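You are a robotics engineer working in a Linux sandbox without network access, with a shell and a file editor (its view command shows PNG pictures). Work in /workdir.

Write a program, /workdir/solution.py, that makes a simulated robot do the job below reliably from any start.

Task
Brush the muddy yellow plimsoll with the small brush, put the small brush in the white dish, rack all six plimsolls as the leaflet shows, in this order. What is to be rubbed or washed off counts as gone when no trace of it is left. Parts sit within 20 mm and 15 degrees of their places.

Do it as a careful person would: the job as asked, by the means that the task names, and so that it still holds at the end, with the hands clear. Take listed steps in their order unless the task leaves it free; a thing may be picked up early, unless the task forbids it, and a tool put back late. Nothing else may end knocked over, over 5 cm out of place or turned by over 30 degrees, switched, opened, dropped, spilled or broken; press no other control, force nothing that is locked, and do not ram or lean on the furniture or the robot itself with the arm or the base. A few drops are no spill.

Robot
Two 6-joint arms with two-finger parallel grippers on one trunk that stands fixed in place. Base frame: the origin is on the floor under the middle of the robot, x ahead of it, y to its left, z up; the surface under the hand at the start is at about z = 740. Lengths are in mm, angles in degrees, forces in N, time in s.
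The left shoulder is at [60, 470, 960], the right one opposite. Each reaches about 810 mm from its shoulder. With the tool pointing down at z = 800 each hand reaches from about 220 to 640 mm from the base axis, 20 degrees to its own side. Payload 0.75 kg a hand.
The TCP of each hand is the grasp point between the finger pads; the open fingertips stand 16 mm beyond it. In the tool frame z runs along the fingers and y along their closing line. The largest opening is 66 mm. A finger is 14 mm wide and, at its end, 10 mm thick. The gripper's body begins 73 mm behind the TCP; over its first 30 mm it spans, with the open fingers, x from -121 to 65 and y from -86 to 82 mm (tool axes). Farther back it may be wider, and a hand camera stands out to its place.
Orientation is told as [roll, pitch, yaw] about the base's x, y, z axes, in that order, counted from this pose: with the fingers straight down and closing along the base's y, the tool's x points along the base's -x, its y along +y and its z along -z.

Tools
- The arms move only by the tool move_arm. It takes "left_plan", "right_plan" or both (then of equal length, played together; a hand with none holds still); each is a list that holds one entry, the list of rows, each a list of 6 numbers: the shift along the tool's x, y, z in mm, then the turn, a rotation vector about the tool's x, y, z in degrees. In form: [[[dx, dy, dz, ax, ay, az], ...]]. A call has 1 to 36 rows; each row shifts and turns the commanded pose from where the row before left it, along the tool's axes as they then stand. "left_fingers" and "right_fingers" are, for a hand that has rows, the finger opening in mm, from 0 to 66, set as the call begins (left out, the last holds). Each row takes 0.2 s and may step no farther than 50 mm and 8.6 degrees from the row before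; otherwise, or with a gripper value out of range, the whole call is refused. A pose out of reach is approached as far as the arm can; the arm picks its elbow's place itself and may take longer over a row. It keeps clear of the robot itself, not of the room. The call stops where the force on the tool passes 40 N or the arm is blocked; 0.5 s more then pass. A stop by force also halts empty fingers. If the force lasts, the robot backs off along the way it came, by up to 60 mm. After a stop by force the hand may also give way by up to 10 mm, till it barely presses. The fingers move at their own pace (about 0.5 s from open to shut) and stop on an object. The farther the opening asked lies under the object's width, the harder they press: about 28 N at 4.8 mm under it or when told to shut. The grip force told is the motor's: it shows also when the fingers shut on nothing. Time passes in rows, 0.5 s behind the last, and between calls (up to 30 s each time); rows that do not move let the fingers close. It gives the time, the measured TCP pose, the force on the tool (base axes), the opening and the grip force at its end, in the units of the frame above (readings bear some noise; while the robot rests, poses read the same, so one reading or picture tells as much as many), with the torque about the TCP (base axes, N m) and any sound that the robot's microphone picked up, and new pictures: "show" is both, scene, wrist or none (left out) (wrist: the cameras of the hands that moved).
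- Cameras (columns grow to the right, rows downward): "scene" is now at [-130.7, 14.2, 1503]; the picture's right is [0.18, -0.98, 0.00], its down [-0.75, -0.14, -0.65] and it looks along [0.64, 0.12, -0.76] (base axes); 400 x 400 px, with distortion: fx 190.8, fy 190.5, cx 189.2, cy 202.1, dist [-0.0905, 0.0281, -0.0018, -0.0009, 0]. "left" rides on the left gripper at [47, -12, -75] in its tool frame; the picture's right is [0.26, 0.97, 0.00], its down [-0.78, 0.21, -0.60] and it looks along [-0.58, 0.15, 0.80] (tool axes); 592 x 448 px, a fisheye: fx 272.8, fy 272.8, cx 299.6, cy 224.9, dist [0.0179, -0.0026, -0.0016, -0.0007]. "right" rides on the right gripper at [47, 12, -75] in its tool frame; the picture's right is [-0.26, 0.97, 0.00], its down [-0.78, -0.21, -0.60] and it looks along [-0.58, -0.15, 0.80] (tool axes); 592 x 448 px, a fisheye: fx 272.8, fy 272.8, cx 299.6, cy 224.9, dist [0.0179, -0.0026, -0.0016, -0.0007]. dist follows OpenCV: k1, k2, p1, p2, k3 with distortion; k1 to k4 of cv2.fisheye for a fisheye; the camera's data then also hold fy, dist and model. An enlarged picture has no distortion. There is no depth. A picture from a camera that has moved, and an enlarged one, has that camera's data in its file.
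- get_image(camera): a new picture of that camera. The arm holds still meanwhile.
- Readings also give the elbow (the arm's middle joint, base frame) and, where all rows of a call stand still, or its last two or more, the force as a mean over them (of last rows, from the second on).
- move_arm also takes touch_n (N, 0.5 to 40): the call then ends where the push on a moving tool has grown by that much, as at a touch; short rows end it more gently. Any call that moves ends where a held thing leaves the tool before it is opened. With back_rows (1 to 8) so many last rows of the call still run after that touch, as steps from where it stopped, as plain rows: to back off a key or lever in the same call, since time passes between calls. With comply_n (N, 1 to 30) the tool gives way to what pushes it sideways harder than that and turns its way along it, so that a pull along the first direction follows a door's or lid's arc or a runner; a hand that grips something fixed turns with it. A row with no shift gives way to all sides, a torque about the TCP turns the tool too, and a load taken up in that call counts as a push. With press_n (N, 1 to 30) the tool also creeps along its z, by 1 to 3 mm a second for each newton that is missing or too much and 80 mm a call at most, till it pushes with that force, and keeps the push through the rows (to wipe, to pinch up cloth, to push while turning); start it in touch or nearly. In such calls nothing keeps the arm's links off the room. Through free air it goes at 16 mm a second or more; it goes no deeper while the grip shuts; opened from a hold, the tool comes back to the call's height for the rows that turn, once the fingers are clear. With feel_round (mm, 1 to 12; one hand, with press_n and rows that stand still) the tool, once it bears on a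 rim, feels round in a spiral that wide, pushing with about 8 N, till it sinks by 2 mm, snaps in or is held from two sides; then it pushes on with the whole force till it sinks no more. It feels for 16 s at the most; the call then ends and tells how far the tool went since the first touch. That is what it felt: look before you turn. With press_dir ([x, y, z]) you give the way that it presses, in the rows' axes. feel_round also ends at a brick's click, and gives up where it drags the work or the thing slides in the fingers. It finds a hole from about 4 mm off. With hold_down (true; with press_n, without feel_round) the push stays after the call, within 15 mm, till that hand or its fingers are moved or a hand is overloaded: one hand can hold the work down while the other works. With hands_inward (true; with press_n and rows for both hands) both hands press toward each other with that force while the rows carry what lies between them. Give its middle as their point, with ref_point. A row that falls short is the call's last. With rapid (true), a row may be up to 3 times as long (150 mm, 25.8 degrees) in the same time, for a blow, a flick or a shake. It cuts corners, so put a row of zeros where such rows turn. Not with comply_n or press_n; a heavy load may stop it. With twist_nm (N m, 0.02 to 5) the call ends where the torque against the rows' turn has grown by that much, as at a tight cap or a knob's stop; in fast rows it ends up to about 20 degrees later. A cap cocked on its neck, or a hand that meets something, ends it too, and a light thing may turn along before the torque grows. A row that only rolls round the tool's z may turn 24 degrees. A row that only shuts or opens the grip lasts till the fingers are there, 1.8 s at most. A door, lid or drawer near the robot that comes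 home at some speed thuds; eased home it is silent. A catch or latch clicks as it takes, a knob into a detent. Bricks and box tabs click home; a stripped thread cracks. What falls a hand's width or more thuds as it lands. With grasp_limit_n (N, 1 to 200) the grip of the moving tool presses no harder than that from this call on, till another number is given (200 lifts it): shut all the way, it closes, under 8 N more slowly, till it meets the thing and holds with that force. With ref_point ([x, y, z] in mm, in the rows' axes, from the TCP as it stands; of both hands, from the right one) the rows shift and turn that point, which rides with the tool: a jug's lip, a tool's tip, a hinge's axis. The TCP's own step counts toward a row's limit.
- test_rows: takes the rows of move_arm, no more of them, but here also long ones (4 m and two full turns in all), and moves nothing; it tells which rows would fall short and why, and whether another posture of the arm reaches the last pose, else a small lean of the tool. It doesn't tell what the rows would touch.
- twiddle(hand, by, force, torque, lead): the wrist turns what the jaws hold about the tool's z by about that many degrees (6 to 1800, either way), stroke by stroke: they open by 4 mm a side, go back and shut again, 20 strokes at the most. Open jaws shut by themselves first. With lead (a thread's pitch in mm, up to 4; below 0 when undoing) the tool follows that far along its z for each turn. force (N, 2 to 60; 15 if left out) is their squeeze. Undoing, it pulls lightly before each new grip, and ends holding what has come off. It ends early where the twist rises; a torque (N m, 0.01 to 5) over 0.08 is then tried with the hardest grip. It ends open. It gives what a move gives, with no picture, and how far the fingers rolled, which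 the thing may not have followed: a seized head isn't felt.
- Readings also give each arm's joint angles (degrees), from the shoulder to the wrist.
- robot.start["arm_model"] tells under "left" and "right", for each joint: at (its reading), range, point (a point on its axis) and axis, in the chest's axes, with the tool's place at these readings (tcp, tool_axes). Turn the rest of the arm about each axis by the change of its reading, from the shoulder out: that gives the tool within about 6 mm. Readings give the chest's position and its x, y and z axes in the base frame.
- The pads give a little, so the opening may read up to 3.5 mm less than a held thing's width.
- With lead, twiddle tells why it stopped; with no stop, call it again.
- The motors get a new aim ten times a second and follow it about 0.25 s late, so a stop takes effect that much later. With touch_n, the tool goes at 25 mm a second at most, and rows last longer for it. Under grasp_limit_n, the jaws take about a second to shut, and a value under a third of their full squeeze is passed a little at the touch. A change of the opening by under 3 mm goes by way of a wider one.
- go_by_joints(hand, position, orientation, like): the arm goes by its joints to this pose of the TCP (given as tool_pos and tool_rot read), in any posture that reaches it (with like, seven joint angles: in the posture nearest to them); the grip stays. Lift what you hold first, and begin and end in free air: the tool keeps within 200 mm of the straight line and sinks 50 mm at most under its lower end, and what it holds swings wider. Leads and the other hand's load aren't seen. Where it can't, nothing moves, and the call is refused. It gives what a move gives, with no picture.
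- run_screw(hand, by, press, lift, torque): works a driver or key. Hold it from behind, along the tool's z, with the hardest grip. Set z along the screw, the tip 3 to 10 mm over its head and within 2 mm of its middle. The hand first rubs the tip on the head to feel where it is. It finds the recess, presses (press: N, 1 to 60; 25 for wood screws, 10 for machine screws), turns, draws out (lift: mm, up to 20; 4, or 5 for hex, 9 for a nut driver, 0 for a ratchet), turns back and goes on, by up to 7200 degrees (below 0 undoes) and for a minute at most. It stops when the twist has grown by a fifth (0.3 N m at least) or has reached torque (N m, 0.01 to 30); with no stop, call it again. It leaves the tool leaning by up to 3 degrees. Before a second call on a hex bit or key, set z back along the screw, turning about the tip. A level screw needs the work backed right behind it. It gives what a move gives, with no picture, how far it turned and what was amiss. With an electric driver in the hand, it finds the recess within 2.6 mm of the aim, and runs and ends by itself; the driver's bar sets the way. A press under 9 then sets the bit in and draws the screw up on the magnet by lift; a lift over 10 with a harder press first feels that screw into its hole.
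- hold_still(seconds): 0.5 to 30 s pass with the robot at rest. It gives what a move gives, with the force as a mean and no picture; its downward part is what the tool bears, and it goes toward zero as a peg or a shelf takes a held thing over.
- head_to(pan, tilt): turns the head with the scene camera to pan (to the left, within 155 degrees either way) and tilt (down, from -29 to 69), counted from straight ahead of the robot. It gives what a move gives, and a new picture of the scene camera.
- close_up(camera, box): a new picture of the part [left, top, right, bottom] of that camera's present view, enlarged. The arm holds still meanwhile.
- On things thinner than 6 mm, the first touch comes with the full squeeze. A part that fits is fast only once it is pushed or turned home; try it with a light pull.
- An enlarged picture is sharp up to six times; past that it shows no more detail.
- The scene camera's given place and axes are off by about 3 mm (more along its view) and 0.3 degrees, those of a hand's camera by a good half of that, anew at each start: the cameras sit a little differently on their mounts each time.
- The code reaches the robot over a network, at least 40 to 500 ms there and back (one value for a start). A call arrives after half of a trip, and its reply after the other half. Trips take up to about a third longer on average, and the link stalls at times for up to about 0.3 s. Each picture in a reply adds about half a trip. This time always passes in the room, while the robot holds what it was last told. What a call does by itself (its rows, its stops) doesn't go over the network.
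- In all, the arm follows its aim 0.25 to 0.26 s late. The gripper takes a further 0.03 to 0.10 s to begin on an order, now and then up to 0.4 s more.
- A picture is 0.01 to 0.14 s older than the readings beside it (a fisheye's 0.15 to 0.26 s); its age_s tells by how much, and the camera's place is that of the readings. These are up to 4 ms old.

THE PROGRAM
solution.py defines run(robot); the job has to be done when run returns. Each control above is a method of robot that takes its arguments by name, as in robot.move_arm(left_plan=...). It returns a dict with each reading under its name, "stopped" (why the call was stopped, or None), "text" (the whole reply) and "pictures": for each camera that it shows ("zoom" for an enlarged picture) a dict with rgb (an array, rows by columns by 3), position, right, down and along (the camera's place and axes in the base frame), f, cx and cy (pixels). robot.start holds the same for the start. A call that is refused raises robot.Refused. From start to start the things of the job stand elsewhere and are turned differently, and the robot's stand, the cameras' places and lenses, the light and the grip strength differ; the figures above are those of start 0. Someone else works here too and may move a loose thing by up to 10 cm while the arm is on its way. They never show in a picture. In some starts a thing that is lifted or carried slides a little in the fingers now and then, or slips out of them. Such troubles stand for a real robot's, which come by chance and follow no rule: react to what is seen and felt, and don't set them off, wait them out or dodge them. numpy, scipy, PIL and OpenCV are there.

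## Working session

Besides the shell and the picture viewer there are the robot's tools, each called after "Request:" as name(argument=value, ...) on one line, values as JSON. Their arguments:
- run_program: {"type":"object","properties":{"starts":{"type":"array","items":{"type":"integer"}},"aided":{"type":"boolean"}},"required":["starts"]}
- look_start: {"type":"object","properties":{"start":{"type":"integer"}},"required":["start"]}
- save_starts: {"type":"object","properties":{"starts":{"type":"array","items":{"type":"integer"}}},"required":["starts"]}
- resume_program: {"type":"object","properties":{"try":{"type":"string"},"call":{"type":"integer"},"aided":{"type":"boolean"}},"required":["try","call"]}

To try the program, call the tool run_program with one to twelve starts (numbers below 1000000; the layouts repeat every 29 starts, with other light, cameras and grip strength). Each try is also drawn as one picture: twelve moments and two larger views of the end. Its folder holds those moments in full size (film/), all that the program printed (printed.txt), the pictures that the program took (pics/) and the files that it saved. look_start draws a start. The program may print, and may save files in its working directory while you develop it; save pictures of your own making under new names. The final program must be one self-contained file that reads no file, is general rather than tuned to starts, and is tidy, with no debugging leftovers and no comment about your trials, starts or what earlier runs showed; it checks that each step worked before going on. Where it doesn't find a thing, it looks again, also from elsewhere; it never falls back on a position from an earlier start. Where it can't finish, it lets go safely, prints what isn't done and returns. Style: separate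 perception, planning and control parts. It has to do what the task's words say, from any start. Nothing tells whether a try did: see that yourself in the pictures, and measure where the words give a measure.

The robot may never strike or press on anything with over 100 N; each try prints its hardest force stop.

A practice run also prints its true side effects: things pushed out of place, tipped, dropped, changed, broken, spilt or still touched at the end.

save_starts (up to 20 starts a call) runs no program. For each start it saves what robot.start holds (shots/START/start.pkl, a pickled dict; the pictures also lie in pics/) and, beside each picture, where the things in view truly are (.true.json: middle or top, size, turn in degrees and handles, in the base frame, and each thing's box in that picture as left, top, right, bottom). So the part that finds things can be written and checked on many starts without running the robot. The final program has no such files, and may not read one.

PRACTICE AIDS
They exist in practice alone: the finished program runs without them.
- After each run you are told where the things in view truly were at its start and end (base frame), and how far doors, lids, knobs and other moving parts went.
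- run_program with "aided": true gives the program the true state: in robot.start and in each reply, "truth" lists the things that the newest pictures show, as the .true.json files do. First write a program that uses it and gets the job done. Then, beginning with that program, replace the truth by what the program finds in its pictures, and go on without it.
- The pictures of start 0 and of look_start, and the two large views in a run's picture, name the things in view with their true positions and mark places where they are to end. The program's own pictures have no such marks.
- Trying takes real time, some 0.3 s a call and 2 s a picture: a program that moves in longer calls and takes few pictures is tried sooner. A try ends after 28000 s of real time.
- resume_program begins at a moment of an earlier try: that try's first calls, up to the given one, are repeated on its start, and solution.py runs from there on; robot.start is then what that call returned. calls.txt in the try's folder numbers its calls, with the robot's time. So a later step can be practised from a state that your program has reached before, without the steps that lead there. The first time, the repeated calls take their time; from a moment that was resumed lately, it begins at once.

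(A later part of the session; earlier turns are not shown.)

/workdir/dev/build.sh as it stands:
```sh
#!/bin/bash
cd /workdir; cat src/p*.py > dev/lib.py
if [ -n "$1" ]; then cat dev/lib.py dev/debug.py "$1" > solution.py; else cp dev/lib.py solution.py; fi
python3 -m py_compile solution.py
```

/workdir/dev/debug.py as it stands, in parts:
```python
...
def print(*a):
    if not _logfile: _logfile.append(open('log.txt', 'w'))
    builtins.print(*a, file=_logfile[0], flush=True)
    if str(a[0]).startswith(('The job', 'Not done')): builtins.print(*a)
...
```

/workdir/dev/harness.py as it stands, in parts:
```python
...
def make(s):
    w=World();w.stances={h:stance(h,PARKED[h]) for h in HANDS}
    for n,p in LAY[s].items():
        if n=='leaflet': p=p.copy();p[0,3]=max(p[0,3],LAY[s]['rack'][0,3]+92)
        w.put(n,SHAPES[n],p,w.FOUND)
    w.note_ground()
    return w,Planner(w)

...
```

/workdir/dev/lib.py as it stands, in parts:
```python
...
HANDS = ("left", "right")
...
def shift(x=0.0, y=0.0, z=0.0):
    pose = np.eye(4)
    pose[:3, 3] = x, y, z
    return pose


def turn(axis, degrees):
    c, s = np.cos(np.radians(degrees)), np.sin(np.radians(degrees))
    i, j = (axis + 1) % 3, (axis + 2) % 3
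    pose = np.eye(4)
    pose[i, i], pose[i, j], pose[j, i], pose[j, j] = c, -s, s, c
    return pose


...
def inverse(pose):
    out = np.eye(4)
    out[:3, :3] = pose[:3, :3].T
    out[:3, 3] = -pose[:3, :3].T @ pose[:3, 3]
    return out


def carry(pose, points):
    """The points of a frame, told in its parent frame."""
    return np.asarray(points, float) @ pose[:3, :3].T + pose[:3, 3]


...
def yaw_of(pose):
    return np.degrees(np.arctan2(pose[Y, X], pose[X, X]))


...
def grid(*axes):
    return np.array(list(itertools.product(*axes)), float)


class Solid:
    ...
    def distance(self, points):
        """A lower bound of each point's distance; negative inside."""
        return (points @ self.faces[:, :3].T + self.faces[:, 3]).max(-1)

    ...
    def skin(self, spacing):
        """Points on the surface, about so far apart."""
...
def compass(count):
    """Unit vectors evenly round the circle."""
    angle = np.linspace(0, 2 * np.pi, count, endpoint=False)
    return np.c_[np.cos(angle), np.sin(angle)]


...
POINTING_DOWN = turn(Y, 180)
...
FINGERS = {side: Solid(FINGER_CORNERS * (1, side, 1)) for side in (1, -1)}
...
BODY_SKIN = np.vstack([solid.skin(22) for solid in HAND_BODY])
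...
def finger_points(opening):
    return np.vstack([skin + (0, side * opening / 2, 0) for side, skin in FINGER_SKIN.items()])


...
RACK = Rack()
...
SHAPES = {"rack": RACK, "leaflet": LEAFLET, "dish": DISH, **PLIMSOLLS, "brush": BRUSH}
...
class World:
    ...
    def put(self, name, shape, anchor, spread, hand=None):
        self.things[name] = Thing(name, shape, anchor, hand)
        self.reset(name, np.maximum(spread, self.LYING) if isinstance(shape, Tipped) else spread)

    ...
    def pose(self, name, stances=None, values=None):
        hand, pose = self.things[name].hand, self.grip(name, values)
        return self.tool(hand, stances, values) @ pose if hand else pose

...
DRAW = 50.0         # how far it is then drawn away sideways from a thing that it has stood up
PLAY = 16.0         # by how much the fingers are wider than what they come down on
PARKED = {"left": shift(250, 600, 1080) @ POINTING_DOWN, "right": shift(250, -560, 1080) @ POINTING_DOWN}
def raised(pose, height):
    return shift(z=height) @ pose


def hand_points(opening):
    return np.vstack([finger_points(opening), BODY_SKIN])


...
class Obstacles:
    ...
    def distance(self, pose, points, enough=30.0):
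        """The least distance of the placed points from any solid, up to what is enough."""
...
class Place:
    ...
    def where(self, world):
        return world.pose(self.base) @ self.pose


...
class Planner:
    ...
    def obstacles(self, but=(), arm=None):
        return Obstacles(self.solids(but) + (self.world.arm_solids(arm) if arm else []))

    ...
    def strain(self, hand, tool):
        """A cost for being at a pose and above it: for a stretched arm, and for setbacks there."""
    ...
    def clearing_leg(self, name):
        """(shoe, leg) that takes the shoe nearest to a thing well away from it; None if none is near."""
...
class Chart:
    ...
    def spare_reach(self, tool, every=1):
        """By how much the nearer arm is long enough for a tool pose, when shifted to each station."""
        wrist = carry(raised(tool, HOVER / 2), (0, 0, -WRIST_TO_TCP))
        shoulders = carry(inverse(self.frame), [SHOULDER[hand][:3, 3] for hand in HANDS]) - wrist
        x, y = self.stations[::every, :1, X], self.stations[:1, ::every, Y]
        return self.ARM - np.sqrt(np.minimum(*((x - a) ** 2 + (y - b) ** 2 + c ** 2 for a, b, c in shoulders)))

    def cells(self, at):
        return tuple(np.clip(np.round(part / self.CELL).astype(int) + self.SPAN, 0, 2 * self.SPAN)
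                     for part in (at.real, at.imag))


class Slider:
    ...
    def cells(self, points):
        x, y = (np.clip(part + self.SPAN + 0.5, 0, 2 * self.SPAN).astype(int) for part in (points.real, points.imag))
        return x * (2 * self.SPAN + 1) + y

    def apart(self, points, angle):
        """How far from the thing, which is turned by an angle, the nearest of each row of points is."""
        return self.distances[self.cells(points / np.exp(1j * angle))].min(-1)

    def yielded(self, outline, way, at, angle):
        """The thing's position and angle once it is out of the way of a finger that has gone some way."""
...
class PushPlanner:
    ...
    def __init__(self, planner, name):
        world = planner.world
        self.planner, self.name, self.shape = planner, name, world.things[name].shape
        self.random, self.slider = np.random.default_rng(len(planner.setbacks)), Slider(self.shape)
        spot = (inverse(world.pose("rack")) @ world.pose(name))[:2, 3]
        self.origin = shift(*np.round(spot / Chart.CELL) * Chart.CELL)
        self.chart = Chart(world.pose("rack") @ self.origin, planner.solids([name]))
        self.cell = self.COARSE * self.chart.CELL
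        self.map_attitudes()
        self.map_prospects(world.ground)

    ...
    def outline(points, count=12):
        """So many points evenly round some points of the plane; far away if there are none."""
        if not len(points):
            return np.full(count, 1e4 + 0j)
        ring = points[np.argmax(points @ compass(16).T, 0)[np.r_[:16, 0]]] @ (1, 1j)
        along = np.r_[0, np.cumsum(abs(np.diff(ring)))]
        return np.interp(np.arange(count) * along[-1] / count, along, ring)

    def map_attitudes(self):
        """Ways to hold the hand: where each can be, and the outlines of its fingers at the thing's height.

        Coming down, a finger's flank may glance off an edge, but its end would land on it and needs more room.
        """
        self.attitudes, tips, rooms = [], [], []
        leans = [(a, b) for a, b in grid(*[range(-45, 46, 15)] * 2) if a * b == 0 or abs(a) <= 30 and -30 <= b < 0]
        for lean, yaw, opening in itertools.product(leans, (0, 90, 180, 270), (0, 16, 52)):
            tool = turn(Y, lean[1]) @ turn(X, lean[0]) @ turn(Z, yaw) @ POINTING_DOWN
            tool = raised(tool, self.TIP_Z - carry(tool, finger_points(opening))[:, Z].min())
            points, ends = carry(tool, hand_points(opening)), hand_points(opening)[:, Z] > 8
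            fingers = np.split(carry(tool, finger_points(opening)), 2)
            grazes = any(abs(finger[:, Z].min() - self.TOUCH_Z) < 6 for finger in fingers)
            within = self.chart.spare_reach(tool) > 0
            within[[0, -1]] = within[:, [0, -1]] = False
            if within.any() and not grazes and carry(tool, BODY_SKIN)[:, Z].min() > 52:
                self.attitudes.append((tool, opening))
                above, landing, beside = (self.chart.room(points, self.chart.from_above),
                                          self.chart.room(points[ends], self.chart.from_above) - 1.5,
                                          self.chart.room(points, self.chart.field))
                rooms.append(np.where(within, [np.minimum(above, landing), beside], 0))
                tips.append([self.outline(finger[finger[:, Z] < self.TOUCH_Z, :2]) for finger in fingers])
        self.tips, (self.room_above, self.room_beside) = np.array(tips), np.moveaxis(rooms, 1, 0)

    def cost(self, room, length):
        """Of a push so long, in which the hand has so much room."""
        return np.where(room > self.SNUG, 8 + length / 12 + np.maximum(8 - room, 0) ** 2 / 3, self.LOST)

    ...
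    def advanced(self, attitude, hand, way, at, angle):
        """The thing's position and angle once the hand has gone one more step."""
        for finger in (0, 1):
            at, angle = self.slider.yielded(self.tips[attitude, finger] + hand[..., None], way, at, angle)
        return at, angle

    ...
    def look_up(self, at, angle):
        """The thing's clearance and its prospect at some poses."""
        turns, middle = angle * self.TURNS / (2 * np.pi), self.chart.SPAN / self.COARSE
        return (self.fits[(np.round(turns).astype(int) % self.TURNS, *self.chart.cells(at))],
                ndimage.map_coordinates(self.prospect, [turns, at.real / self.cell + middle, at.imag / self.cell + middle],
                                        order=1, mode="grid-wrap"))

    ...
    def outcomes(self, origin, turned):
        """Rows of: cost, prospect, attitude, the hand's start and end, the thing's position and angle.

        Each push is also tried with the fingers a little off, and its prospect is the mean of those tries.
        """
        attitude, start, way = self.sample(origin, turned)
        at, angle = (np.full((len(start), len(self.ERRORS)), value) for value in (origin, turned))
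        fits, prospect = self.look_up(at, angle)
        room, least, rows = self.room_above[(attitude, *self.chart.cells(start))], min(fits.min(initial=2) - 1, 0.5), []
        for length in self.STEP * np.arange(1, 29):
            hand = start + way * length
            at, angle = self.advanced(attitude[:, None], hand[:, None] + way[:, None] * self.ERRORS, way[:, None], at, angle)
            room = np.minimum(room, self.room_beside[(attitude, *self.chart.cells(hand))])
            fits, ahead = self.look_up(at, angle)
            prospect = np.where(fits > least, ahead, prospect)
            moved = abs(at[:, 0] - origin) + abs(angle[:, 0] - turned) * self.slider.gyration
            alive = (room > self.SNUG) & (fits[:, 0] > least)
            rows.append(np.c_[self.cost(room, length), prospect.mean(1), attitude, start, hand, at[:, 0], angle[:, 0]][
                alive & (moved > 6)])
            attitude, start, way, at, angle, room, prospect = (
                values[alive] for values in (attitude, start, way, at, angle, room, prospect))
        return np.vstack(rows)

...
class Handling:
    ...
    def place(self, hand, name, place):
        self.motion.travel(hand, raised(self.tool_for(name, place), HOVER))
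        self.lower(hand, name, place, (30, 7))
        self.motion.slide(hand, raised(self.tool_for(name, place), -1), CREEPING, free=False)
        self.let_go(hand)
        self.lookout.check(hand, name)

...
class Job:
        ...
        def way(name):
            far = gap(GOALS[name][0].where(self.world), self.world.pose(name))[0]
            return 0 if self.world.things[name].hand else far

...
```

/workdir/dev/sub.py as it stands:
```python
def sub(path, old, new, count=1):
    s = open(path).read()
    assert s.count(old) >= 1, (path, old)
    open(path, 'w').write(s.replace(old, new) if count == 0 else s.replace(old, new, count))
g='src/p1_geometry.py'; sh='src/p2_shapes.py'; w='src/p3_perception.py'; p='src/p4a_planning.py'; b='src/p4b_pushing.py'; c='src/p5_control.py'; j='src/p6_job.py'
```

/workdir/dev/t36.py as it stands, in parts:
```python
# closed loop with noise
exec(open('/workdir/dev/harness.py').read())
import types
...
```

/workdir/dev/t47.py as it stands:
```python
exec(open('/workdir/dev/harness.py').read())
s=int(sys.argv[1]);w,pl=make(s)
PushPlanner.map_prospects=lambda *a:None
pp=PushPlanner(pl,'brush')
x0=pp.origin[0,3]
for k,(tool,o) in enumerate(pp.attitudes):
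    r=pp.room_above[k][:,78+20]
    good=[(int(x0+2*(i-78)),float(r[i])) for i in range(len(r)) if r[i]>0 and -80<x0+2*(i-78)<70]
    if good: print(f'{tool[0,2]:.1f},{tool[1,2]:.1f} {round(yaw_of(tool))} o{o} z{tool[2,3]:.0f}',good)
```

```bash
cd /workdir && cat > dev/t49.py <<'EOF'
exec(open('/workdir/dev/harness.py').read())
w,pl=make(8);name='brush';pose=w.pose(name)
print((inverse(w.pose('rack'))@pose)[:3,3],yaw_of(inverse(w.pose('rack'))@pose))
for _ in range(2):
    cl=pl.clearing_leg(name)
    if cl: w.put(cl[0],SHAPES[cl[0]],cl[1].place.where(w),w.FOUND);print(cl[0])
ob=pl.obstacles([name]);Q=np.vstack([FINGERS[sd].skin(3)+(0,sd*24,0) for sd in (1,-1)]+[BODY_SKIN])
pad=np.array([(x,0,z) for x in range(-26,30) for z in range(-30,17) if FINGERS[1].distance(np.array([x,1,z]))<=0.01],float)
for flip in (0,180):
  for lean in (30,40,45,50,55,60):
    best=[]
    for low in (3,6,10,14):
        for x in range(-80,-38):
            g=shift(x,0,0)@turn(Y,-lean)@turn(Z,flip)@POINTING_DOWN
            g=raised(g,low-carry(g,finger_points(48))[:,2].min())
            if ob.distance(pose@g,Q)<2: break
            last=g
        P=carry(last,pad);body=carry(last,BODY_SKIN)[:,2].min()
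        wood=P[(P[:,2]>18)&(P[:,2]<30)][:,0].max()+52.5;br=P[(P[:,2]<17)][:,0].max()+52.5
        print(flip,lean,low,'tcp',last[:3,3].round(0),'wood',round(wood),'bristle',round(br),'body',round(body),'strain',[round(pl.strain(h,pose@last),1) for h in HANDS])
EOF
OMP_NUM_THREADS=1 python3 dev/t49.py
```

```text
[ -28. -187.    0.] 9.0
left blue plimsoll
0 30 3 tcp [-67.   0.  22.] wood -5 bristle -3 body 48 strain [inf, np.float64(0.4)]
0 30 6 tcp [-67.   0.  25.] wood -5 bristle -3 body 51 strain [inf, np.float64(0.4)]
0 30 10 tcp [-68.   0.  29.] wood -5 bristle -5 body 55 strain [inf, np.float64(0.4)]
0 30 14 tcp [-68.   0.  33.] wood -4 bristle -11 body 59 strain [inf, np.float64(0.3)]
0 40 3 tcp [-65.   0.  22.] wood -2 bristle 1 body 31 strain [inf, np.float64(0.6)]
0 40 6 tcp [-66.   0.  25.] wood -2 bristle 0 body 34 strain [inf, np.float64(0.6)]
0 40 10 tcp [-67.   0.  29.] wood -1 bristle -4 body 38 strain [inf, np.float64(0.6)]
0 40 14 tcp [-69.   0.  33.] wood -3 bristle -11 body 42 strain [inf, np.float64(0.6)]
0 45 3 tcp [-64.   0.  21.] wood -1 bristle 3 body 23 strain [inf, np.float64(0.6)]
0 45 6 tcp [-66.   0.  24.] wood -1 bristle 1 body 26 strain [inf, np.float64(0.5)]
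0 45 10 tcp [-68.   0.  28.] wood -1 bristle -5 body 30 strain [inf, np.float64(0.5)]
0 45 14 tcp [-69.   0.  32.] wood -2 bristle -9 body 34 strain [inf, np.float64(0.5)]
0 50 3 tcp [-63.   0.  21.] wood 0 bristle 4 body 14 strain [inf, np.float64(0.4)]
0 50 6 tcp [-65.   0.  24.] wood 1 bristle 2 body 17 strain [inf, np.float64(0.4)]
0 50 10 tcp [-67.   0.  28.] wood 0 bristle -3 body 21 strain [inf, np.float64(0.4)]
0 50 14 tcp [-69.   0.  32.] wood -2 bristle -9 body 25 strain [inf, np.float64(0.3)]
0 55 3 tcp [-62.   0.  20.] wood 2 bristle 6 body 5 strain [inf, np.float64(0.1)]
0 55 6 tcp [-64.   0.  23.] wood 3 bristle 3 body 8 strain [inf, np.float64(0.1)]
0 55 10 tcp [-67.   0.  27.] wood 1 bristle -3 body 12 strain [inf, np.float64(0.1)]
0 55 14 tcp [-69.   0.  31.] wood -1 bristle -7 body 16 strain [inf, np.float64(0.1)]
0 60 3 tcp [-69.   0.  31.] wood -1 bristle -7 body 16 strain [inf, np.float64(0.1)]
0 60 6 tcp [-69.   0.  31.] wood -1 bristle -7 body 16 strain [inf, np.float64(0.1)]
0 60 10 tcp [-67.   0.  27.] wood 1 bristle -2 body 4 strain [inf, np.float64(0.0)]
0 60 14 tcp [-69.   0.  31.] wood -1 bristle -6 body 8 strain [inf, np.float64(0.0)]
180 30 3 tcp [-71.   0.  19.] wood -4 bristle -2 body 16 strain [inf, np.float64(0.4)]
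180 30 6 tcp [-72.   0.  22.] wood -5 bristle -3 body 19 strain [inf, np.float64(0.4)]
180 30 10 tcp [-72.   0.  26.] wood -4 bristle -4 body 23 strain [inf, np.float64(0.4)]
180 30 14 tcp [-73.   0.  30.] wood -4 bristle -12 body 27 strain [inf, np.float64(0.4)]
180 40 3 tcp [-69.   0.  18.] wood -2 bristle 1 body -9 strain [inf, np.float64(0.6)]
180 40 6 tcp [-70.   0.  21.] wood -1 bristle 0 body -6 strain [inf, np.float64(0.6)]
180 40 10 tcp [-72.   0.  25.] wood -2 bristle -5 body -2 strain [inf, np.float64(0.6)]
180 40 14 tcp [-73.   0.  29.] wood -3 bristle -10 body 2 strain [inf, np.float64(0.6)]
180 45 3 tcp [-68.   0.  17.] wood -1 bristle 3 body -22 strain [inf, np.float64(0.5)]
180 45 6 tcp [-69.   0.  20.] wood 0 bristle 2 body -19 strain [inf, np.float64(0.5)]
180 45 10 tcp [-71.   0.  24.] wood 0 bristle -4 body -15 strain [inf, np.float64(0.5)]
180 45 14 tcp [-73.   0.  28.] wood -2 bristle -9 body -11 strain [inf, np.float64(0.5)]
180 50 3 tcp [-73.   0.  28.] wood -2 bristle -9 body -11 strain [inf, np.float64(0.5)]
180 50 6 tcp [-73.   0.  28.] wood -2 bristle -9 body -11 strain [inf, np.float64(0.5)]
180 50 10 tcp [-71.   0.  23.] wood 0 bristle -3 body -27 strain [inf, np.float64(0.3)]
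180 50 14 tcp [-73.   0.  27.] wood -2 bristle -9 body -23 strain [inf, np.float64(0.3)]
180 55 3 tcp [-73.   0.  27.] wood -2 bristle -9 body -23 strain [inf, np.float64(0.3)]
180 55 6 tcp [-73.   0.  27.] wood -2 bristle -9 body -23 strain [inf, np.float64(0.3)]
180 55 10 tcp [-73.   0.  27.] wood -2 bristle -9 body -23 strain [inf, np.float64(0.3)]
180 55 14 tcp [-73.   0.  27.] wood -2 bristle -9 body -23 strain [inf, np.float64(0.3)]
180 60 3 tcp [-73.   0.  27.] wood -2 bristle -9 body -23 strain [inf, np.float64(0.3)]
180 60 6 tcp [-73.   0.  27.] wood -2 bristle -9 body -23 strain [inf, np.float64(0.3)]
180 60 10 tcp [-73.   0.  27.] wood -2 bristle -9 body -23 strain [inf, np.float64(0.3)]
180 60 14 tcp [-73.   0.  27.] wood -2 bristle -9 body -23 strain [inf, np.float64(0.3)]
```

```bash
cd /workdir && cat > /tmp/ed.py <<'EOF'
exec(open('/workdir/dev/sub.py').read())
sub(b,"""            at, angle = self.advanced(attitude[:, None], hand[:, None] + way[:, None] * self.ERRORS, way[:, None], at, angle)
            room = np.minimum(room, self.room_beside[(attitude, *self.chart.cells(hand))])
""","""            hands = hand[:, None] + way[:, None] * self.ERRORS
            at, angle = self.advanced(attitude[:, None], hands, way[:, None], at, angle)
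            k, e = np.nonzero(self.look_up(at, angle)[0] < 3)
            for _ in range(5 if len(k) else 0):
                at[k, e], angle[k, e] = self.advanced(attitude[k], hands[k, e], way[k],
                                                      *self.slider.yielded(self.legs, -way[k], at[k, e], angle[k, e]))
            room = np.minimum(room, self.room_beside[(attitude, *self.chart.cells(hand))])
""")
sub(b,"""        self.cell = self.COARSE""","""        legs = carry(inverse(self.origin), grid((-RACK.HALF_DEPTH, RACK.HALF_DEPTH), (-RACK.HALF_WIDTH, RACK.HALF_WIDTH), [0])) @ (1, 1j, 0)
        self.legs = (legs[np.argsort(abs(legs))[:2], None] + 12.5 * compass(10) @ (1, 1j)).ravel()
        self.cell = self.COARSE""")
sub(b,"""        return self.distances[self.cells(points / np.exp(1j * angle))].min(-1)""","""        return self.distances[self.cells(points / np.exp(1j * angle))].min(-1)""")
EOF
python3 /tmp/ed.py; ./dev/build.sh; (OMP_NUM_THREADS=1 python3 dev/t48.py m 8 3 > /tmp/a.txt &  OMP_NUM_THREADS=1 python3 dev/t48.py m2 8 8 > /tmp/b.txt; wait); cat /tmp/a.txt /tmp/b.txt
```

```text
map time 32
3 0 pushes 10 taking 1.6 146>100 100>74 125>107 132>113 135>106 106>79 119>77 70>47 59>37 32>9
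3 1 pushes 4 taking 2.2 147>101 105>88 107>70 57>17
3 2 pushes 8 taking 2.0 145>103 101>96 94>93 101>101 100>89 85>46 51>14 41>17
3 3 pushes 2 taking 1.9 144>88 65>17
3 4 pushes 5 taking 6.4 145>100 94>68 110>86 136>108 87>42
3 5 pushes 11 taking 2.2 143>104 116>95 137>111 104>77 130>113 133>101 106>85 104>75 69>51 66>33 28>20
3 6 pushes 6 taking 1.6 148>104 117>89 133>103 95>74 114>75 60>13
3 7 pushes 6 taking 2.2 146>103 97>74 116>103 113>93 69>21 34>20
map time 32
8 0 pushes 6 taking 1.8 186>134 170>160 165>142 126>128 123>103 63>15
8 1 pushes 13 taking inf 186>136 154>137 143>146 148>146 151>131 133>134 133>135 133>137 139>146 146>155 152>153 163>165 181>190 200>None
8 2 pushes 10 taking inf 186>124 141>113 112>119 114>112 111>104 149>160 162>173 162>173 170>174 194>205 205>None
8 3 pushes 11 taking inf 179>142 137>141 142>120 118>122 120>119 114>98 169>179 175>182 176>182 186>199 190>202 200>None
8 4 pushes 9 taking inf 183>124 167>149 135>129 157>155 147>147 146>131 137>137 131>106 135>118 208>None
8 5 pushes 13 taking inf 185>124 173>151 160>165 164>163 163>148 149>146 144>144 148>149 152>131 119>123 121>123 127>130 127>132 128>137
8 6 pushes 12 taking inf 188>151 167>145 143>148 138>143 146>146 153>155 157>159 161>168 172>179 178>187 180>186 185>199 202>None
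8 7 pushes 13 taking inf 187>138 150>129 120>122 121>126 124>130 124>132 132>131 135>135 138>130 160>167 171>169 170>149 176>152 193>175
```

View /workdir/dev/m2.png

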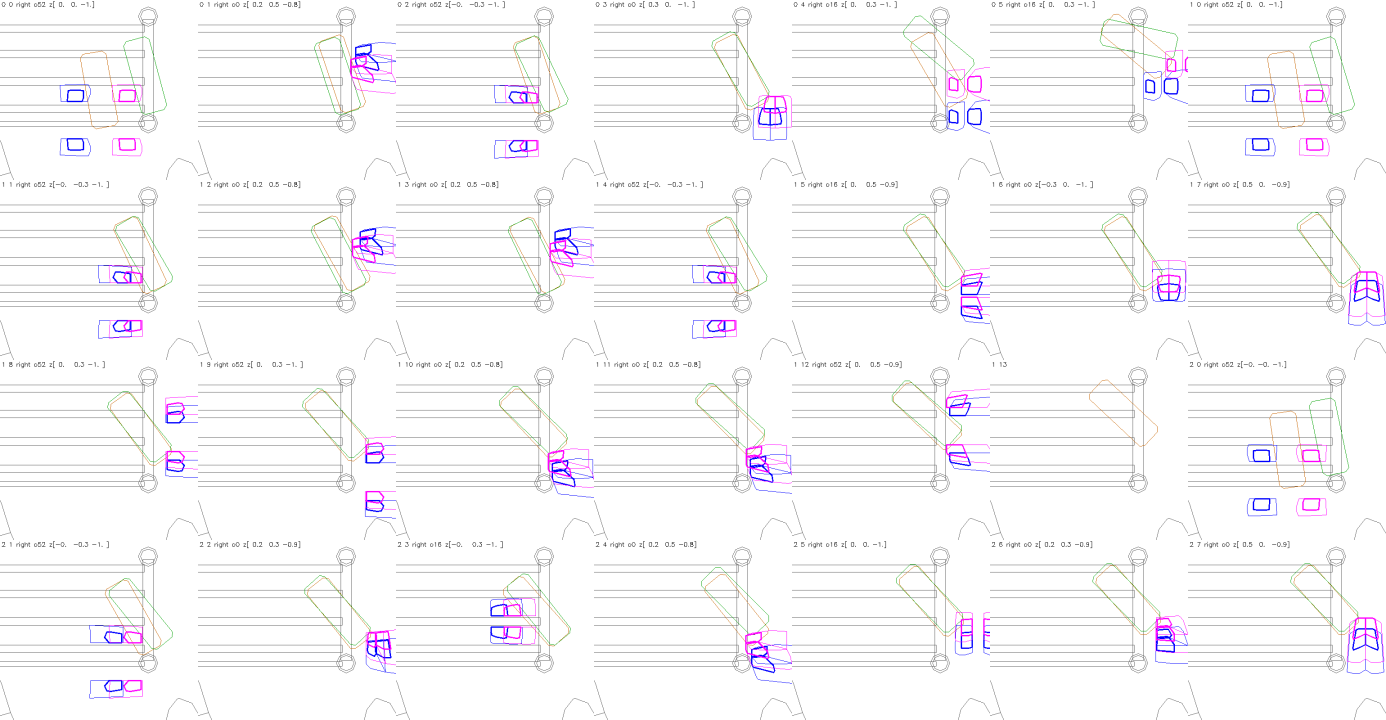

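```bash
cd /workdir && for r in 032_start66 033_start66 033_start37 033_start61; do echo == $r; grep -h -E "PUSH|trouble|PICK" runs/$r/log.txt | cut -c1-230 | head -16; done; cat dev/debug.py
```

```text
== 032_start66
PUSH right open 20 [ 565.4 -170.8  777. ] -> [ 565.4 -131.8  777. ] axis [-0.   0.3 -1. ] from (551,-139,0 y-171 t0) expect (551,-105,0 y-172 t0) [7s]
PUSH right open 57 [ 505.6 -106.7  775. ] -> [ 505.6 -157.7  775. ] axis [-0.  0. -1.] from (552,-139,0 y-171 t0) expect (559,-178,0 y-150 t0) [15s]
PUSHED to (561,-177,-0 y33 t0)
PUSH right open 57 [ 515.3 -144.5  773.4] -> [ 515.2 -189.5  773.4] axis [ 0.2 -0.3 -0.9] from (561,-177,0 y33 t0) expect (574,-202,0 y42 t0) [14s]
PUSHED to (576,-205,-0 y44 t0)
PUSH right open 57 [ 516.4 -258.9  773.1] -> [ 567.4 -258.9  773.1] axis [ 0.2  0.3 -0.9] from (576,-205,0 y44 t0) expect (599,-213,0 y68 t0) [15s]
trouble: the right arm stopped: stopped in row 8 (right hand): the force on the tool passed its limit at 40 N (the readings are from after the stop); the commanded pose is now the measured one
PUSH right open 57 [ 515.8 -258.9  773.1] -> [ 545.8 -259.   773.1] axis [ 0.2  0.3 -0.9] from (576,-205,0 y44 t0) expect (588,-207,0 y56 t0) [14s]
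trouble: the right arm stopped: stopped in row 6 (right hand): the force on the tool passed its limit at 43 N (the readings are from after the stop); the commanded pose is now the measured one
PUSH right open 20 [ 506. -231.  777.] -> [ 544.8 -247.1  777. ] axis [ 0.   0.3 -1. ] from (576,-205,0 y44 t0) expect (597,-205,0 y66 t0) [23s]
PUSHED to (603,-205,-0 y63 t0)
PUSH right open 57 [ 557.2 -259.4  771.4] -> [ 590.4 -273.2  771.4] axis [ 0.   0.3 -1. ] from (603,-205,0 y63 t0) expect (619,-209,0 y83 t0) [20s]
PUSHED to (621,-209,-0 y-99 t0)
trouble: the left arm stopped: stopped in row 10 (left hand): the held thing left the tool; the commanded pose is now the measured one
trouble: the left arm stopped: stopped in row 11 (left hand): the held thing left the tool; the commanded pose is now the measured one
trouble: the left hand can't reach that far
== 033_start66
PUSH right open 20 [ 565.1 -170.6  777. ] -> [ 565.  -149.6  777. ] axis [-0.   0.3 -1. ] from (551,-139,0 y8 t0) expect (552,-122,0 y4 t0) [6s]
PUSH right open 57 [ 507.7 -176.8  775. ] -> [ 507.7 -143.8  775. ] axis [ 0. -0. -1.] from (552,-139,0 y9 t0) expect (554,-114,0 y-3 t0) [11s]
PUSHED to (553,-120,-0 y-4 t0)
PUSH right open 20 [ 564.6 -161.8  775.5] -> [ 564.5 -134.8  775.5] axis [-0.   0.3 -1. ] from (553,-120,0 y-4 t0) expect (551,-102,0 y4 t0) [9s]
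PUSHED to (553,-106,-0 y0 t0)
PUSH right open 57 [507.  -72.5 777. ] -> [ 507.2 -156.5  777. ] axis [-0.   0.3 -1. ] from (553,-106,0 y0 t0) expect (566,-174,0 y33 t0) [11s]
PUSHED to (572,-160,-0 y45 t0)
PUSH right open 57 [ 509.5 -142.2  775. ] -> [ 509.6 -175.2  775. ] axis [ 0. -0. -1.] from (572,-160,0 y45 t0) expect (580,-170,0 y55 t0) [2s]
PUSHED to (578,-171,-0 y57 t0)
PUSH right open 0 [ 586.2 -236.9  777.9] -> [ 566.8 -228.9  777.9] axis [-0.   0.5 -0.9] from (578,-171,0 y57 t0) expect (573,-168,0 y48 t0) [3s]
PUSHED to (575,-168,-0 y51 t0)
PUSH right open 57 [ 508.5 -150.4  775.5] -> [ 508.5 -180.4  775.5] axis [ 0.  -0.3 -1. ] from (575,-168,0 y51 t0) expect (581,-174,0 y59 t0) [5s]
PUSHED to (578,-174,-0 y57 t0)
PUSH right open 20 [ 595.8 -231.8  777.9] -> [ 579.2 -225.   777.9] axis [-0.   0.5 -0.9] from (578,-174,0 y57 t0) expect (573,-171,0 y49 t0) [10s]
PUSHED to (574,-170,-0 y49 t0)
PUSH right open 57 [ 509.8 -152.   775.5] -> [ 509.8 -179.   775.5] axis [ 0.  -0.3 -1. ] from (574,-170,0 y49 t0) expect (581,-177,0 y57 t0) [8s]
== 033_start37
PUSH right open 20 [ 561.3 -165.   777. ] -> [ 561.3 -147.   777. ] axis [-0.   0.3 -1. ] from (549,-133,0 y-172 t0) expect (550,-120,0 y-176 t0) [5s]
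trouble: the left blue plimsoll can't be made out in the right hand
PUSH right open 57 [505.2 -93.2 775. ] -> [ 505.3 -123.2  775. ] axis [-0.  0. -1.] from (549,-133,0 y-171 t0) expect (550,-152,0 y-167 t0) [1s]
PUSH right open 57 [ 505.9 -167.4  775. ] -> [ 505.8 -131.4  775. ] axis [-0.  0. -1.] from (550,-133,0 y-171 t0) expect (551,-107,0 y178 t0) [11s]
PUSHED to (551,-109,-0 y-8 t0)
PUSH right open 57 [505.2 -79.1 775.5] -> [ 505.4 -130.1  775.5] axis [-0.   0.3 -1. ] from (551,-109,0 y-8 t0) expect (556,-149,0 y14 t0) [15s]
PUSHED to (557,-146,-0 y19 t0)
PUSH right open 57 [ 507.3 -108.2  775. ] -> [ 507.5 -171.2  775. ] axis [-0.  0. -1.] from (557,-146,0 y19 t0) expect (571,-186,0 y39 t0) [10s]
PUSHED to (572,-176,-0 y-134 t0)
PUSH right open 57 [ 508.4 -150.6  775.5] -> [ 508.5 -177.6  775.5] axis [ 0.  -0.3 -1. ] from (572,-176,0 y-134 t0) expect (577,-182,0 y-128 t0) [16s]
PUSHED to (575,-179,-0 y-133 t0)
PUSH right open 57 [ 602.6 -226.9  793.9] -> [ 575.6 -227.   793.9] axis [ 0.5  0.3 -0.8] from (575,-179,0 y-133 t0) expect (571,-176,0 y-140 t0) [27s]
PUSHED to (568,-177,-0 y-141 t0)
PUSH right open 57 [ 506.1 -144.8  775.5] -> [ 506.2 -177.8  775.5] axis [ 0.  -0.3 -1. ] from (568,-177,0 y-141 t0) expect (574,-186,0 y-133 t0) [18s]
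PUSHED to (572,-183,-0 y48 t0)
PUSH right open 20 [ 596.3 -231.1  775.5] -> [ 569.3 -231.1  775.5] axis [-0.   0.3 -1. ] from (572,-183,0 y48 t0) expect (567,-179,0 y40 t0) [21s]
== 033_start61
PUSH left open 20 [470.   99.6 775.5] -> [470.1  18.6 775.5] axis [ 0.  -0.3 -1. ] from (486,56,0 y-167 t0) expect (489,-14,0 y-171 t0) [10s]
PUSH left open 57 [416.2  85.4 777. ] -> [416.3  13.4 777. ] axis [ 0.  -0.3 -1. ] from (486,56,0 y-167 t0) expect (498,26,0 y-130 t0) [13s]
PUSHED to (497,26,-0 y-133 t0)
PUSH left open 20 [508.9  94.1 775.5] -> [509.   37.1 775.5] axis [ 0.  -0.3 -1. ] from (497,26,0 y-133 t0) expect (481,-12,0 y-145 t0) [17s]
trouble: the left arm stopped: stopped in row 10 (left hand): the force on the tool passed its limit at 40 N (the readings are from after the stop); the commanded pose is now the measured one
PUSH left open 57 [490.5  96.6 775.5] -> [490.7  21.6 775.5] axis [ 0.  -0.3 -1. ] from (497,27,0 y-133 t0) expect (478,-22,0 y-161 t0) [18s]
trouble: the left arm stopped: stopped in row 8 (left hand): the force on the tool passed its limit at 42 N (the readings are from after the stop); the commanded pose is now the measured one
PUSH left open 20 [508.7  94.7 775.5] -> [508.8  37.7 775.5] axis [ 0.  -0.3 -1. ] from (497,27,0 y-133 t0) expect (481,-12,0 y-145 t0) [19s]
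trouble: the left arm stopped: stopped in row 8 (left hand): the force on the tool passed its limit at 40 N (the readings are from after the stop); the commanded pose is now the measured one

# ---- development only
import pickle, time, builtins
_logfile = []
def print(*a):
    if not _logfile: _logfile.append(open('log.txt', 'w'))
    builtins.print(*a, file=_logfile[0], flush=True)
    if str(a[0]).startswith(('The job', 'Not done')): builtins.print(*a)
def overlay(world, view, scale=2, names=None):
    im = cv2.resize(view.rgb, None, fx=scale, fy=scale)
    m = cv2.resize(view.covered, None, fx=scale, fy=scale) > 0.5
    im[m] = im[m] * 0.7 + np.array([0, 0, 60])
    for name in names or world.things:
        local = world.seen_from(view, [name], world.values)[0]
        for tint, p, o, a in world.things[name].shape.edges(inverse(local)[:3, 3]):
            q = carry(local, p)
            for uv in view.pixels(q[unit(q)[:, 2] > 0.2]):
                cv2.circle(im, tuple(np.clip(np.round((uv + .5) * scale - .5), -999, 9999).astype(int)), 1, (0, 255, 0), -1)
    return im

np.set_printoptions(precision=1, suppress=True, linewidth=200)
class Spy:
    """Wraps the robot: logs calls."""
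    def __init__(self, robot):
        self.robot, self.start, self.Refused, self.log, self.truth = robot, robot.start, robot.Refused, [], {}
    def __getattr__(self, name):
        def call(**k):
            r = getattr(self.robot, name)(**k)
            self.n = len(self.log) + 1
            self.log.append((name, k, r))
            for t in r.get('truth', []) or []:
                if 'centre' in t: self.truth[t['name'].replace('muddy', 'left')] = t
            if name == 'move_arm':
                h = 'left' if 'left_plan' in k else 'right'
                print(f"  #{self.n} t{r['t']:.0f} {h} rows {len(k[h+'_plan'][0])} pos {r[h+'_tool_pos']} F {r[h+'_ft_force']} w {r[h+'_gripper_width']} g {r[h+'_grasp_force']}", r['stopped'] or '', *[l for l in r['text'].splitlines() if 'sound' in l or 'reach' in l])
            return r
        return call
def dump(world, view, tag):
    state = dict(values=world.values, spread=world.spread, slots=world.slots, things={n: (t.anchor, t.hand) for n, t in world.things.items()},
                 stances={h: s.__dict__ for h, s in world.stances.items()})
    if view is not None:
        state['view'] = {k: v for k, v in view.__dict__.items() if k not in ('tints', 'rgb', 'covered', 'stances')}
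        state['view_stances'] = {h: s.__dict__ for h, s in view.stances.items()}
        state['rgb'] = cv2.imencode('.jpg', view.rgb, [cv2.IMWRITE_JPEG_QUALITY, 97])[1]
        state['covered'] = cv2.imencode('.png', view.covered.astype(np.uint8))[1]
    pickle.dump(state, open(tag + '.pkl', 'wb'))
_obs = World.observe
_count = [0]
def _observe(self, view, *a, **k):
    fit = _obs(self, view, *a, **k)
    _count[0] += 1
    print(f"  obs {_count[0]} {view.camera}", ' '.join(f"{''.join(w[0] for w in n.split()) if ' ' in n else n}:{a}/{b}" for n, (a, b) in fit.counts.items() if b > 10),
          *[f"grip {step_between(t.anchor, self.grip(n))}" for n, t in self.things.items() if t.hand])
    cv2.imwrite(f'obs{_count[0]:03d}.jpg', overlay(self, view, 1)[:, :, ::-1])
    dump(self, view, f'obs{_count[0]:03d}')
    return fit
World.observe = _observe
_follow = Motion.follow
def _fo(self, hand, path, *a, **k):
    _follow(self, hand, path, *a, **k)
    s = self.world.stances[hand]; arm = self.arms[hand]
    with np.printoptions(precision=2):
        print('     miss', (tool_at(hand, s.joints) - tool_at(hand, path[-1]))[:3, 3].round(1), 'q', s.joints.round(), 'run', arm.run.round(1), 'lag', arm.aimed - s.joints)
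Motion.follow = _fo
LAGS = []
_learn = Arm.learn
def _le(self, stance):
    LAGS.append((self.hand, stance.joints, self.run.copy(), self.aimed - stance.joints, self.opening)); pickle.dump(LAGS, open('lags.pkl', 'wb'))
    _learn(self, stance)
Arm.learn = _le
def rectify(world, view, name, scale=8):
    """The toe of a shoe seen from straight above."""
    shape = world.things[name].shape
    P = shape.surface(8, 14, 200, 200)[0].reshape(-1, 3)
    from scipy.interpolate import griddata
    xs, ys = np.meshgrid(np.arange(20, 78, 1 / scale), np.arange(29, -29, -1 / scale))
    z = griddata(P[::7, :2], P[::7, 2], (xs, ys), fill_value=12)
    return sample(view.rgb, view.pixels(carry(world.seen_from(view, [name], world.values)[0], np.stack([xs, ys, z], -1))))

def short(n): return ''.join(w[0] for w in n.split()) if ' ' in n else n
def desc(p): return f"({p[0,3]:.0f},{p[1,3]:.0f},{p[2,3]-740:.0f} y{yaw_of(p):.0f} t{tilt_of(p):.0f})"
def wrap(cls, name, before=None, after=None):
    orig = getattr(cls, name)
    def f(self, *a, **k):
        t0 = time.process_time()
        if before: before(self, *a, **k)
        r = orig(self, *a, **k)
        if after: after(self, r, time.process_time() - t0, *a, **k)
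        return r
    setattr(cls, name, f)
wrap(Planner, 'next_leg', after=lambda s, l, t, n, g: print(f"LEG {short(n)} from {desc(s.world.pose(n))} {l.hand} cost {l.cost:.1f} final {l.final} to {desc(l.place.where(s.world))} grasp x {l.grasp[0,3]:.0f} axis {l.grasp[:3,2]} [{t:.0f}s]" if l.hand else "LEG none"))
def _pl(s, p, t):
    w = s.planner.world
    print("PUSH", p and f"{p.hand} open {p.opening} {p.start.where(w)[:3,3]} -> {p.end.where(w)[:3,3]} axis {p.start.where(w)[:3,2].round(2)} from {desc(w.pose(s.name))} expect {desc(p.outcome.where(w))} prospect {p.prospect:.0f} [{t:.0f}s]")
wrap(PushPlanner, 'plan', after=_pl)
wrap(Handling, 'push', after=lambda s, r, t, n, p: print("PUSHED to", n in s.world.things and desc(s.world.pose(n))))
wrap(Handling, 'place', after=lambda s, r, t, h, n, p: print("PLACED", short(n), step_between(p.where(s.world), s.world.pose(n))))
wrap(Job, 'take_stock', after=lambda s, r, t: print("STOCK", *[short(n) + desc(s.world.pose(n)) for n in s.world.things]))
_toes = []
def _mud(s, r, t, v, n):
    print(f"MUD {r:.2f} {short(n)} {v.camera} at {desc(s.pose(n))}")
    _toes.append(rectify(s, v, n)); cv2.imwrite('toe.png', np.hstack(_toes)[:, :, ::-1])
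wrap(World, 'mud', after=_mud)
def _srch(s, r, t, v, n, *a):
    _count[1] += 1
    print(f"  search {_count[1]} {v.camera} {short(n)}", desc(s.pose(n)) if r else 'none', f'[{t:.1f}s]')
    if not r: dump(s, v, f'srch{_count[1]:03d}')
_count.append(0)
wrap(World, 'search', after=_srch)
wrap(World, 'search_near', after=lambda s, r, t, v, n, l: print(f"NEAR obs{_count[0]} {short(n)} least {l:.2f} {r} {desc(s.pose(n))} [{t:.1f}s]"))
_run = run
def run(robot):
    t0 = time.process_time()
    _run(Spy(robot))
    print('CPU', time.process_time() - t0)
wrap(Planner, 'brushing_stop', after=lambda s, r, t, n: print("STOP", r and desc(r.where(s.world)), f'[{t:.0f}s]'))
wrap(Handling, 'scrub', before=lambda s, h, p, d: print(f"SCRUB {h} depth {d} bearing {yaw_of(p.pose):.0f} contact {p.contact} hold {inverse(s.world.grip('brush'))[0,3]:.0f}"))
wrap(Planner, 'righting_leg', after=lambda s, l, t, n: print(f"RIGHT {short(n)} roll {s.world.things[n].shape.roll} from {desc(s.world.pose(n))} {l.hand} cost {l.cost:.1f} to {desc(l.place.where(s.world))} grasp x {l.grasp[0,3]:.0f} axis {l.grasp[:3,2]} [{t:.0f}s]" if l.hand else "RIGHT none"))
```

```bash
cd /workdir && cat > /tmp/ed.py <<'EOF'
exec(open('/workdir/dev/sub.py').read())
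s=open(b).read()
a=s.index("    def map_attitudes(self):"); e=s.index("    def cost(self, room, length):")
s=s[:a]+'''    def attitudes_of_hand(self):
        """(tool, opening) with one finger or both low enough to push, and neither likely to graze the top."""
        leans = [(a, b) for a, b in grid(*[range(-45, 46, 15)] * 2) if a * b == 0 or abs(a) <= 30 and -30 <= b < 0]
        for lean, yaw, opening in itertools.product(leans, (0, 90, 180, 270), (0, 16, 52)):
            tool = turn(Y, lean[1]) @ turn(X, lean[0]) @ turn(Z, yaw) @ POINTING_DOWN
            low, high = sorted(finger[:, Z].min() for finger in np.split(carry(tool, finger_points(opening)), 2))
            both = high - low < 18
            lift = min(self.TIP_Z - low, self.TIP_Z + 6 - high) if both else self.TIP_Z - low
            if (both or high + lift > self.TOUCH_Z + 6) and carry(tool, BODY_SKIN)[:, Z].min() + lift > 52:
                yield raised(tool, lift), opening

    def map_attitudes(self):
        """For each attitude: where the hand can be, and the outlines of its fingers at the thing's height.

        It comes in along its fingers; a flank may then glance off an edge, but an end would land on it.
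        """
        chart, self.attitudes, tips, rooms = self.chart, [], [], []
        for tool, opening in self.attitudes_of_hand():
            within = chart.spare_reach(tool) > 0
            within[[0, -1]] = within[:, [0, -1]] = False
            if within.any():
                points = hand_points(opening)
                ends = np.vstack([points[points[:, Z] > 10] - (0, 0, back) for back in np.arange(0, ENTRY, 4)])
                beside = np.minimum(chart.room(carry(tool, points), chart.field),
                                    chart.room(carry(tool @ shift(z=-ENTRY), points), chart.from_above))
                above = np.minimum(beside, chart.room(carry(tool, ends), chart.field) - 1.5)
                rooms.append(np.where(within, [above, beside], 0))
                fingers = np.split(carry(tool, finger_points(opening)), 2)
                tips.append([self.outline(finger[finger[:, Z] < self.TOUCH_Z, :2]) for finger in fingers])
                self.attitudes.append((tool, opening))
        self.tips, (self.room_above, self.room_beside) = np.array(tips), np.moveaxis(rooms, 1, 0)

'''+s[e:]
open(b,'w').write(s)
sub(p,"PLAY = 16.0 ","ENTRY = 56.0        # how far a pushing hand comes in along its fingers\nPLAY = 16.0 ")
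EOF
python3 /tmp/ed.py; ./dev/build.sh;  OMP_NUM_THREADS=1 python3 dev/t47.py 3 | awk '{print}' | grep -E ", (2\.[2-9]|[3-9]\.)" | sed -E 's/\([-0-9]+, [01]\.[0-9]+\),? ?//g' | cut -c1-150; (OMP_NUM_THREADS=1 python3 dev/t48.py m 8 3 > /tmp/a.txt &  OMP_NUM_THREADS=1 python3 dev/t48.py m2 8 8 > /tmp/b.txt; wait); cat /tmp/a.txt /tmp/b.txt
```

```text
0.5,-0.3 -98 o52 z47 [(-70, 2.25), (-68, 3.75), (-66, 5.25), (-64, 4.5), (-62, 2.75), ]
0.5,-0.3 82 o52 z49 [(-70, 3.0), (-68, 5.0), (-66, 6.5), (-64, 4.5), (-62, 2.75), ]
0.2,-0.3 -94 o52 z30 [(-66, 2.25), (-64, 2.75), ]
0.2,-0.3 86 o52 z32 [(-66, 3.0), (-64, 2.5), ]
0.0,-0.3 -90 o16 z31 [(-16, 2.5), ]
0.0,-0.3 -90 o52 z31 [(-72, 3.25), (40, 3.25), ]
-0.0,-0.3 90 o16 z33 [(-16, 2.75), ]
-0.0,-0.3 90 o52 z33 [(-72, 2.75), (40, 3.0), ]
0.5,0.0 -90 o52 z47 [(-70, 2.25), (-68, 3.75), (-66, 5.25), (-64, 5.25), (-62, 3.75), (-60, 2.0), ]
0.5,-0.0 90 o52 z47 [(-70, 2.25), (-68, 3.75), (-66, 5.25), (-64, 5.5), (-62, 3.75), (-60, 2.0), ]
0.3,0.0 -90 o52 z30 [(-66, 2.25), (-64, 2.75), ]
0.3,-0.0 90 o52 z30 [(-66, 2.25), (-64, 2.75), ]
0.0,0.0 -90 o16 z31 [(-16, 2.75), ]
0.0,0.0 -90 o52 z31 [(-74, 2.25), (-72, 4.0), (-70, 2.25), (2, 2.0), ]
-0.0,-0.0 90 o16 z31 [(-16, 2.75), ]
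-0.0,-0.0 90 o52 z31 [(-74, 2.25), (-72, 4.0), (-70, 2.25), (2, 2.0), ]
0.5,0.3 -82 o52 z49 [(-70, 3.0), (-68, 5.0), (-66, 6.5), (-64, 4.5), (-62, 2.75), ]
0.5,0.3 98 o52 z47 [(-70, 2.25), (-68, 3.75), (-66, 5.25), (-64, 4.5), (-62, 2.75), ]
0.2,0.3 -86 o52 z32 [(-66, 3.0), (-64, 2.5), ]
0.2,0.3 94 o52 z30 [(-66, 2.25), (-64, 2.75), ]
0.0,0.3 -90 o16 z33 [(-16, 2.75)]
0.0,0.3 -90 o52 z33 [(-72, 2.75), ]
-0.0,0.3 90 o16 z31 [(-16, 2.75)]
-0.0,0.3 90 o52 z31 [(-72, 3.25), ]
map time 38
3 0 pushes 13 taking inf 132>90 90>62 109>89 114>94 119>83 90>65 122>98 96>68 115>97 120>82 81>58 113>96 106>89 96>97
3 1 pushes 4 taking 1.9 133>91 93>75 96>61 49>15
3 2 pushes 9 taking inf 131>93 88>83 82>68 58>36 85>67 117>130 129>148 129>148 165>170 170>None
3 3 pushes 2 taking 1.1 131>77 55>9
3 4 pushes 10 taking 1.8 132>90 86>59 101>71 120>93 74>4 121>96 100>79 83>61 63>33 40>13
3 5 pushes 13 taking inf 129>95 107>82 128>103 98>69 118>99 119>79 87>71 87>68 74>56 85>87 85>85 96>92 95>78 82>47
3 6 pushes 8 taking 1.8 134>94 107>75 100>103 101>89 86>83 70>18 77>33 33>13
3 7 pushes 8 taking 2.7 132>94 86>64 115>86 86>66 102>85 107>76 78>48 22>4
map time 40
8 0 pushes 8 taking inf 139>88 117>106 120>92 72>74 71>74 88>94 101>67 90>26 219>None
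8 1 pushes 6 taking inf 140>88 109>109 109>80 64>48 120>100 179>166 222>None
8 2 pushes 9 taking inf 139>74 136>106 114>109 109>89 98>97 101>73 61>44 188>194 195>205 205>None
8 3 pushes 9 taking inf 132>92 89>93 97>101 98>107 105>115 111>98 110>57 134>110 180>145 222>None
8 4 pushes 8 taking 1.2 138>76 101>59 70>59 54>40 46>8 116>70 74>36 31>7
8 5 pushes 8 taking 1.5 138>74 84>59 64>47 48>10 96>65 65>43 50>46 44>10
8 6 pushes 3 taking 0.9 141>88 89>28 18>4
8 7 pushes 11 taking inf 140>85 140>114 108>107 107>105 108>89 79>81 81>87 85>81 110>68 86>36 175>156 202>None
```

```bash
cd /workdir && cp src/p4b_pushing.py bak/p4b_legs.py && cat > /tmp/ed.py <<'EOF'
exec(open('/workdir/dev/sub.py').read())
s=open(b).read()
a=s.index("            k, e = np.nonzero(self.look_up"); e=s.index("            room = np.minimum(room, self.room_beside[(attitude, *self.chart.cells(hand))])")
s=s[:a]+s[e:]
a=s.index("        legs = carry("); e=s.index("        self.cell = self.COARSE")
s=s[:a]+s[e:]
open(b,'w').write(s)
EOF
python3 /tmp/ed.py; ./dev/build.sh; (OMP_NUM_THREADS=1 python3 dev/t48.py m 8 3 > /tmp/a.txt &  OMP_NUM_THREADS=1 python3 dev/t48.py m2 8 8 > /tmp/b.txt; wait); cat /tmp/a.txt /tmp/b.txt
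```

```text
map time 44
3 0 pushes 8 taking 1.9 132>94 90>82 88>75 66>58 55>52 57>51 40>32 35>21
3 1 pushes 6 taking 1.8 133>93 93>85 85>68 60>53 49>38 25>14
3 2 pushes 6 taking 1.1 131>95 88>73 72>65 65>57 57>40 36>7
3 3 pushes 4 taking 1.8 131>96 64>44 39>21 25>13
3 4 pushes 9 taking 3.8 132>93 86>82 99>94 120>102 80>72 72>61 66>59 57>48 47>26
3 5 pushes 13 taking 1.0 129>94 105>101 123>100 93>89 91>89 112>92 90>83 88>73 73>65 64>65 64>50 48>21 23>5
3 6 pushes 10 taking 3.3 134>95 107>97 104>91 78>79 88>81 77>72 80>65 58>48 53>42 38>22
3 7 pushes 12 taking 2.1 132>95 86>71 67>57 58>49 53>32 98>102 105>104 107>104 89>85 85>54 51>40 39>21
map time 45
8 0 pushes 6 taking 4.3 139>120 122>113 117>81 73>73 99>61 64>45
8 1 pushes 13 taking inf 140>121 120>114 117>77 68>55 116>106 96>104 99>87 120>124 123>111 151>149 142>129 128>126 123>113 114>110
8 2 pushes 7 taking 3.3 139>123 121>111 116>74 85>91 88>89 97>80 82>33
8 3 pushes 6 taking 4.8 132>110 109>75 85>94 90>93 101>86 84>37
8 4 pushes 10 taking 2.8 138>120 125>120 117>78 85>89 90>94 98>103 106>79 72>32 53>47 47>48
8 5 pushes 8 taking inf 138>124 120>67 72>66 54>10 133>108 179>188 192>185 188>192 225>None
8 6 pushes 6 taking 2.3 141>119 124>120 120>75 73>76 79>60 57>26
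8 7 pushes 13 taking inf 140>124 118>111 114>76 86>90 89>94 90>93 97>102 99>107 104>90 108>69 108>109 114>94 122>117 125>106
```

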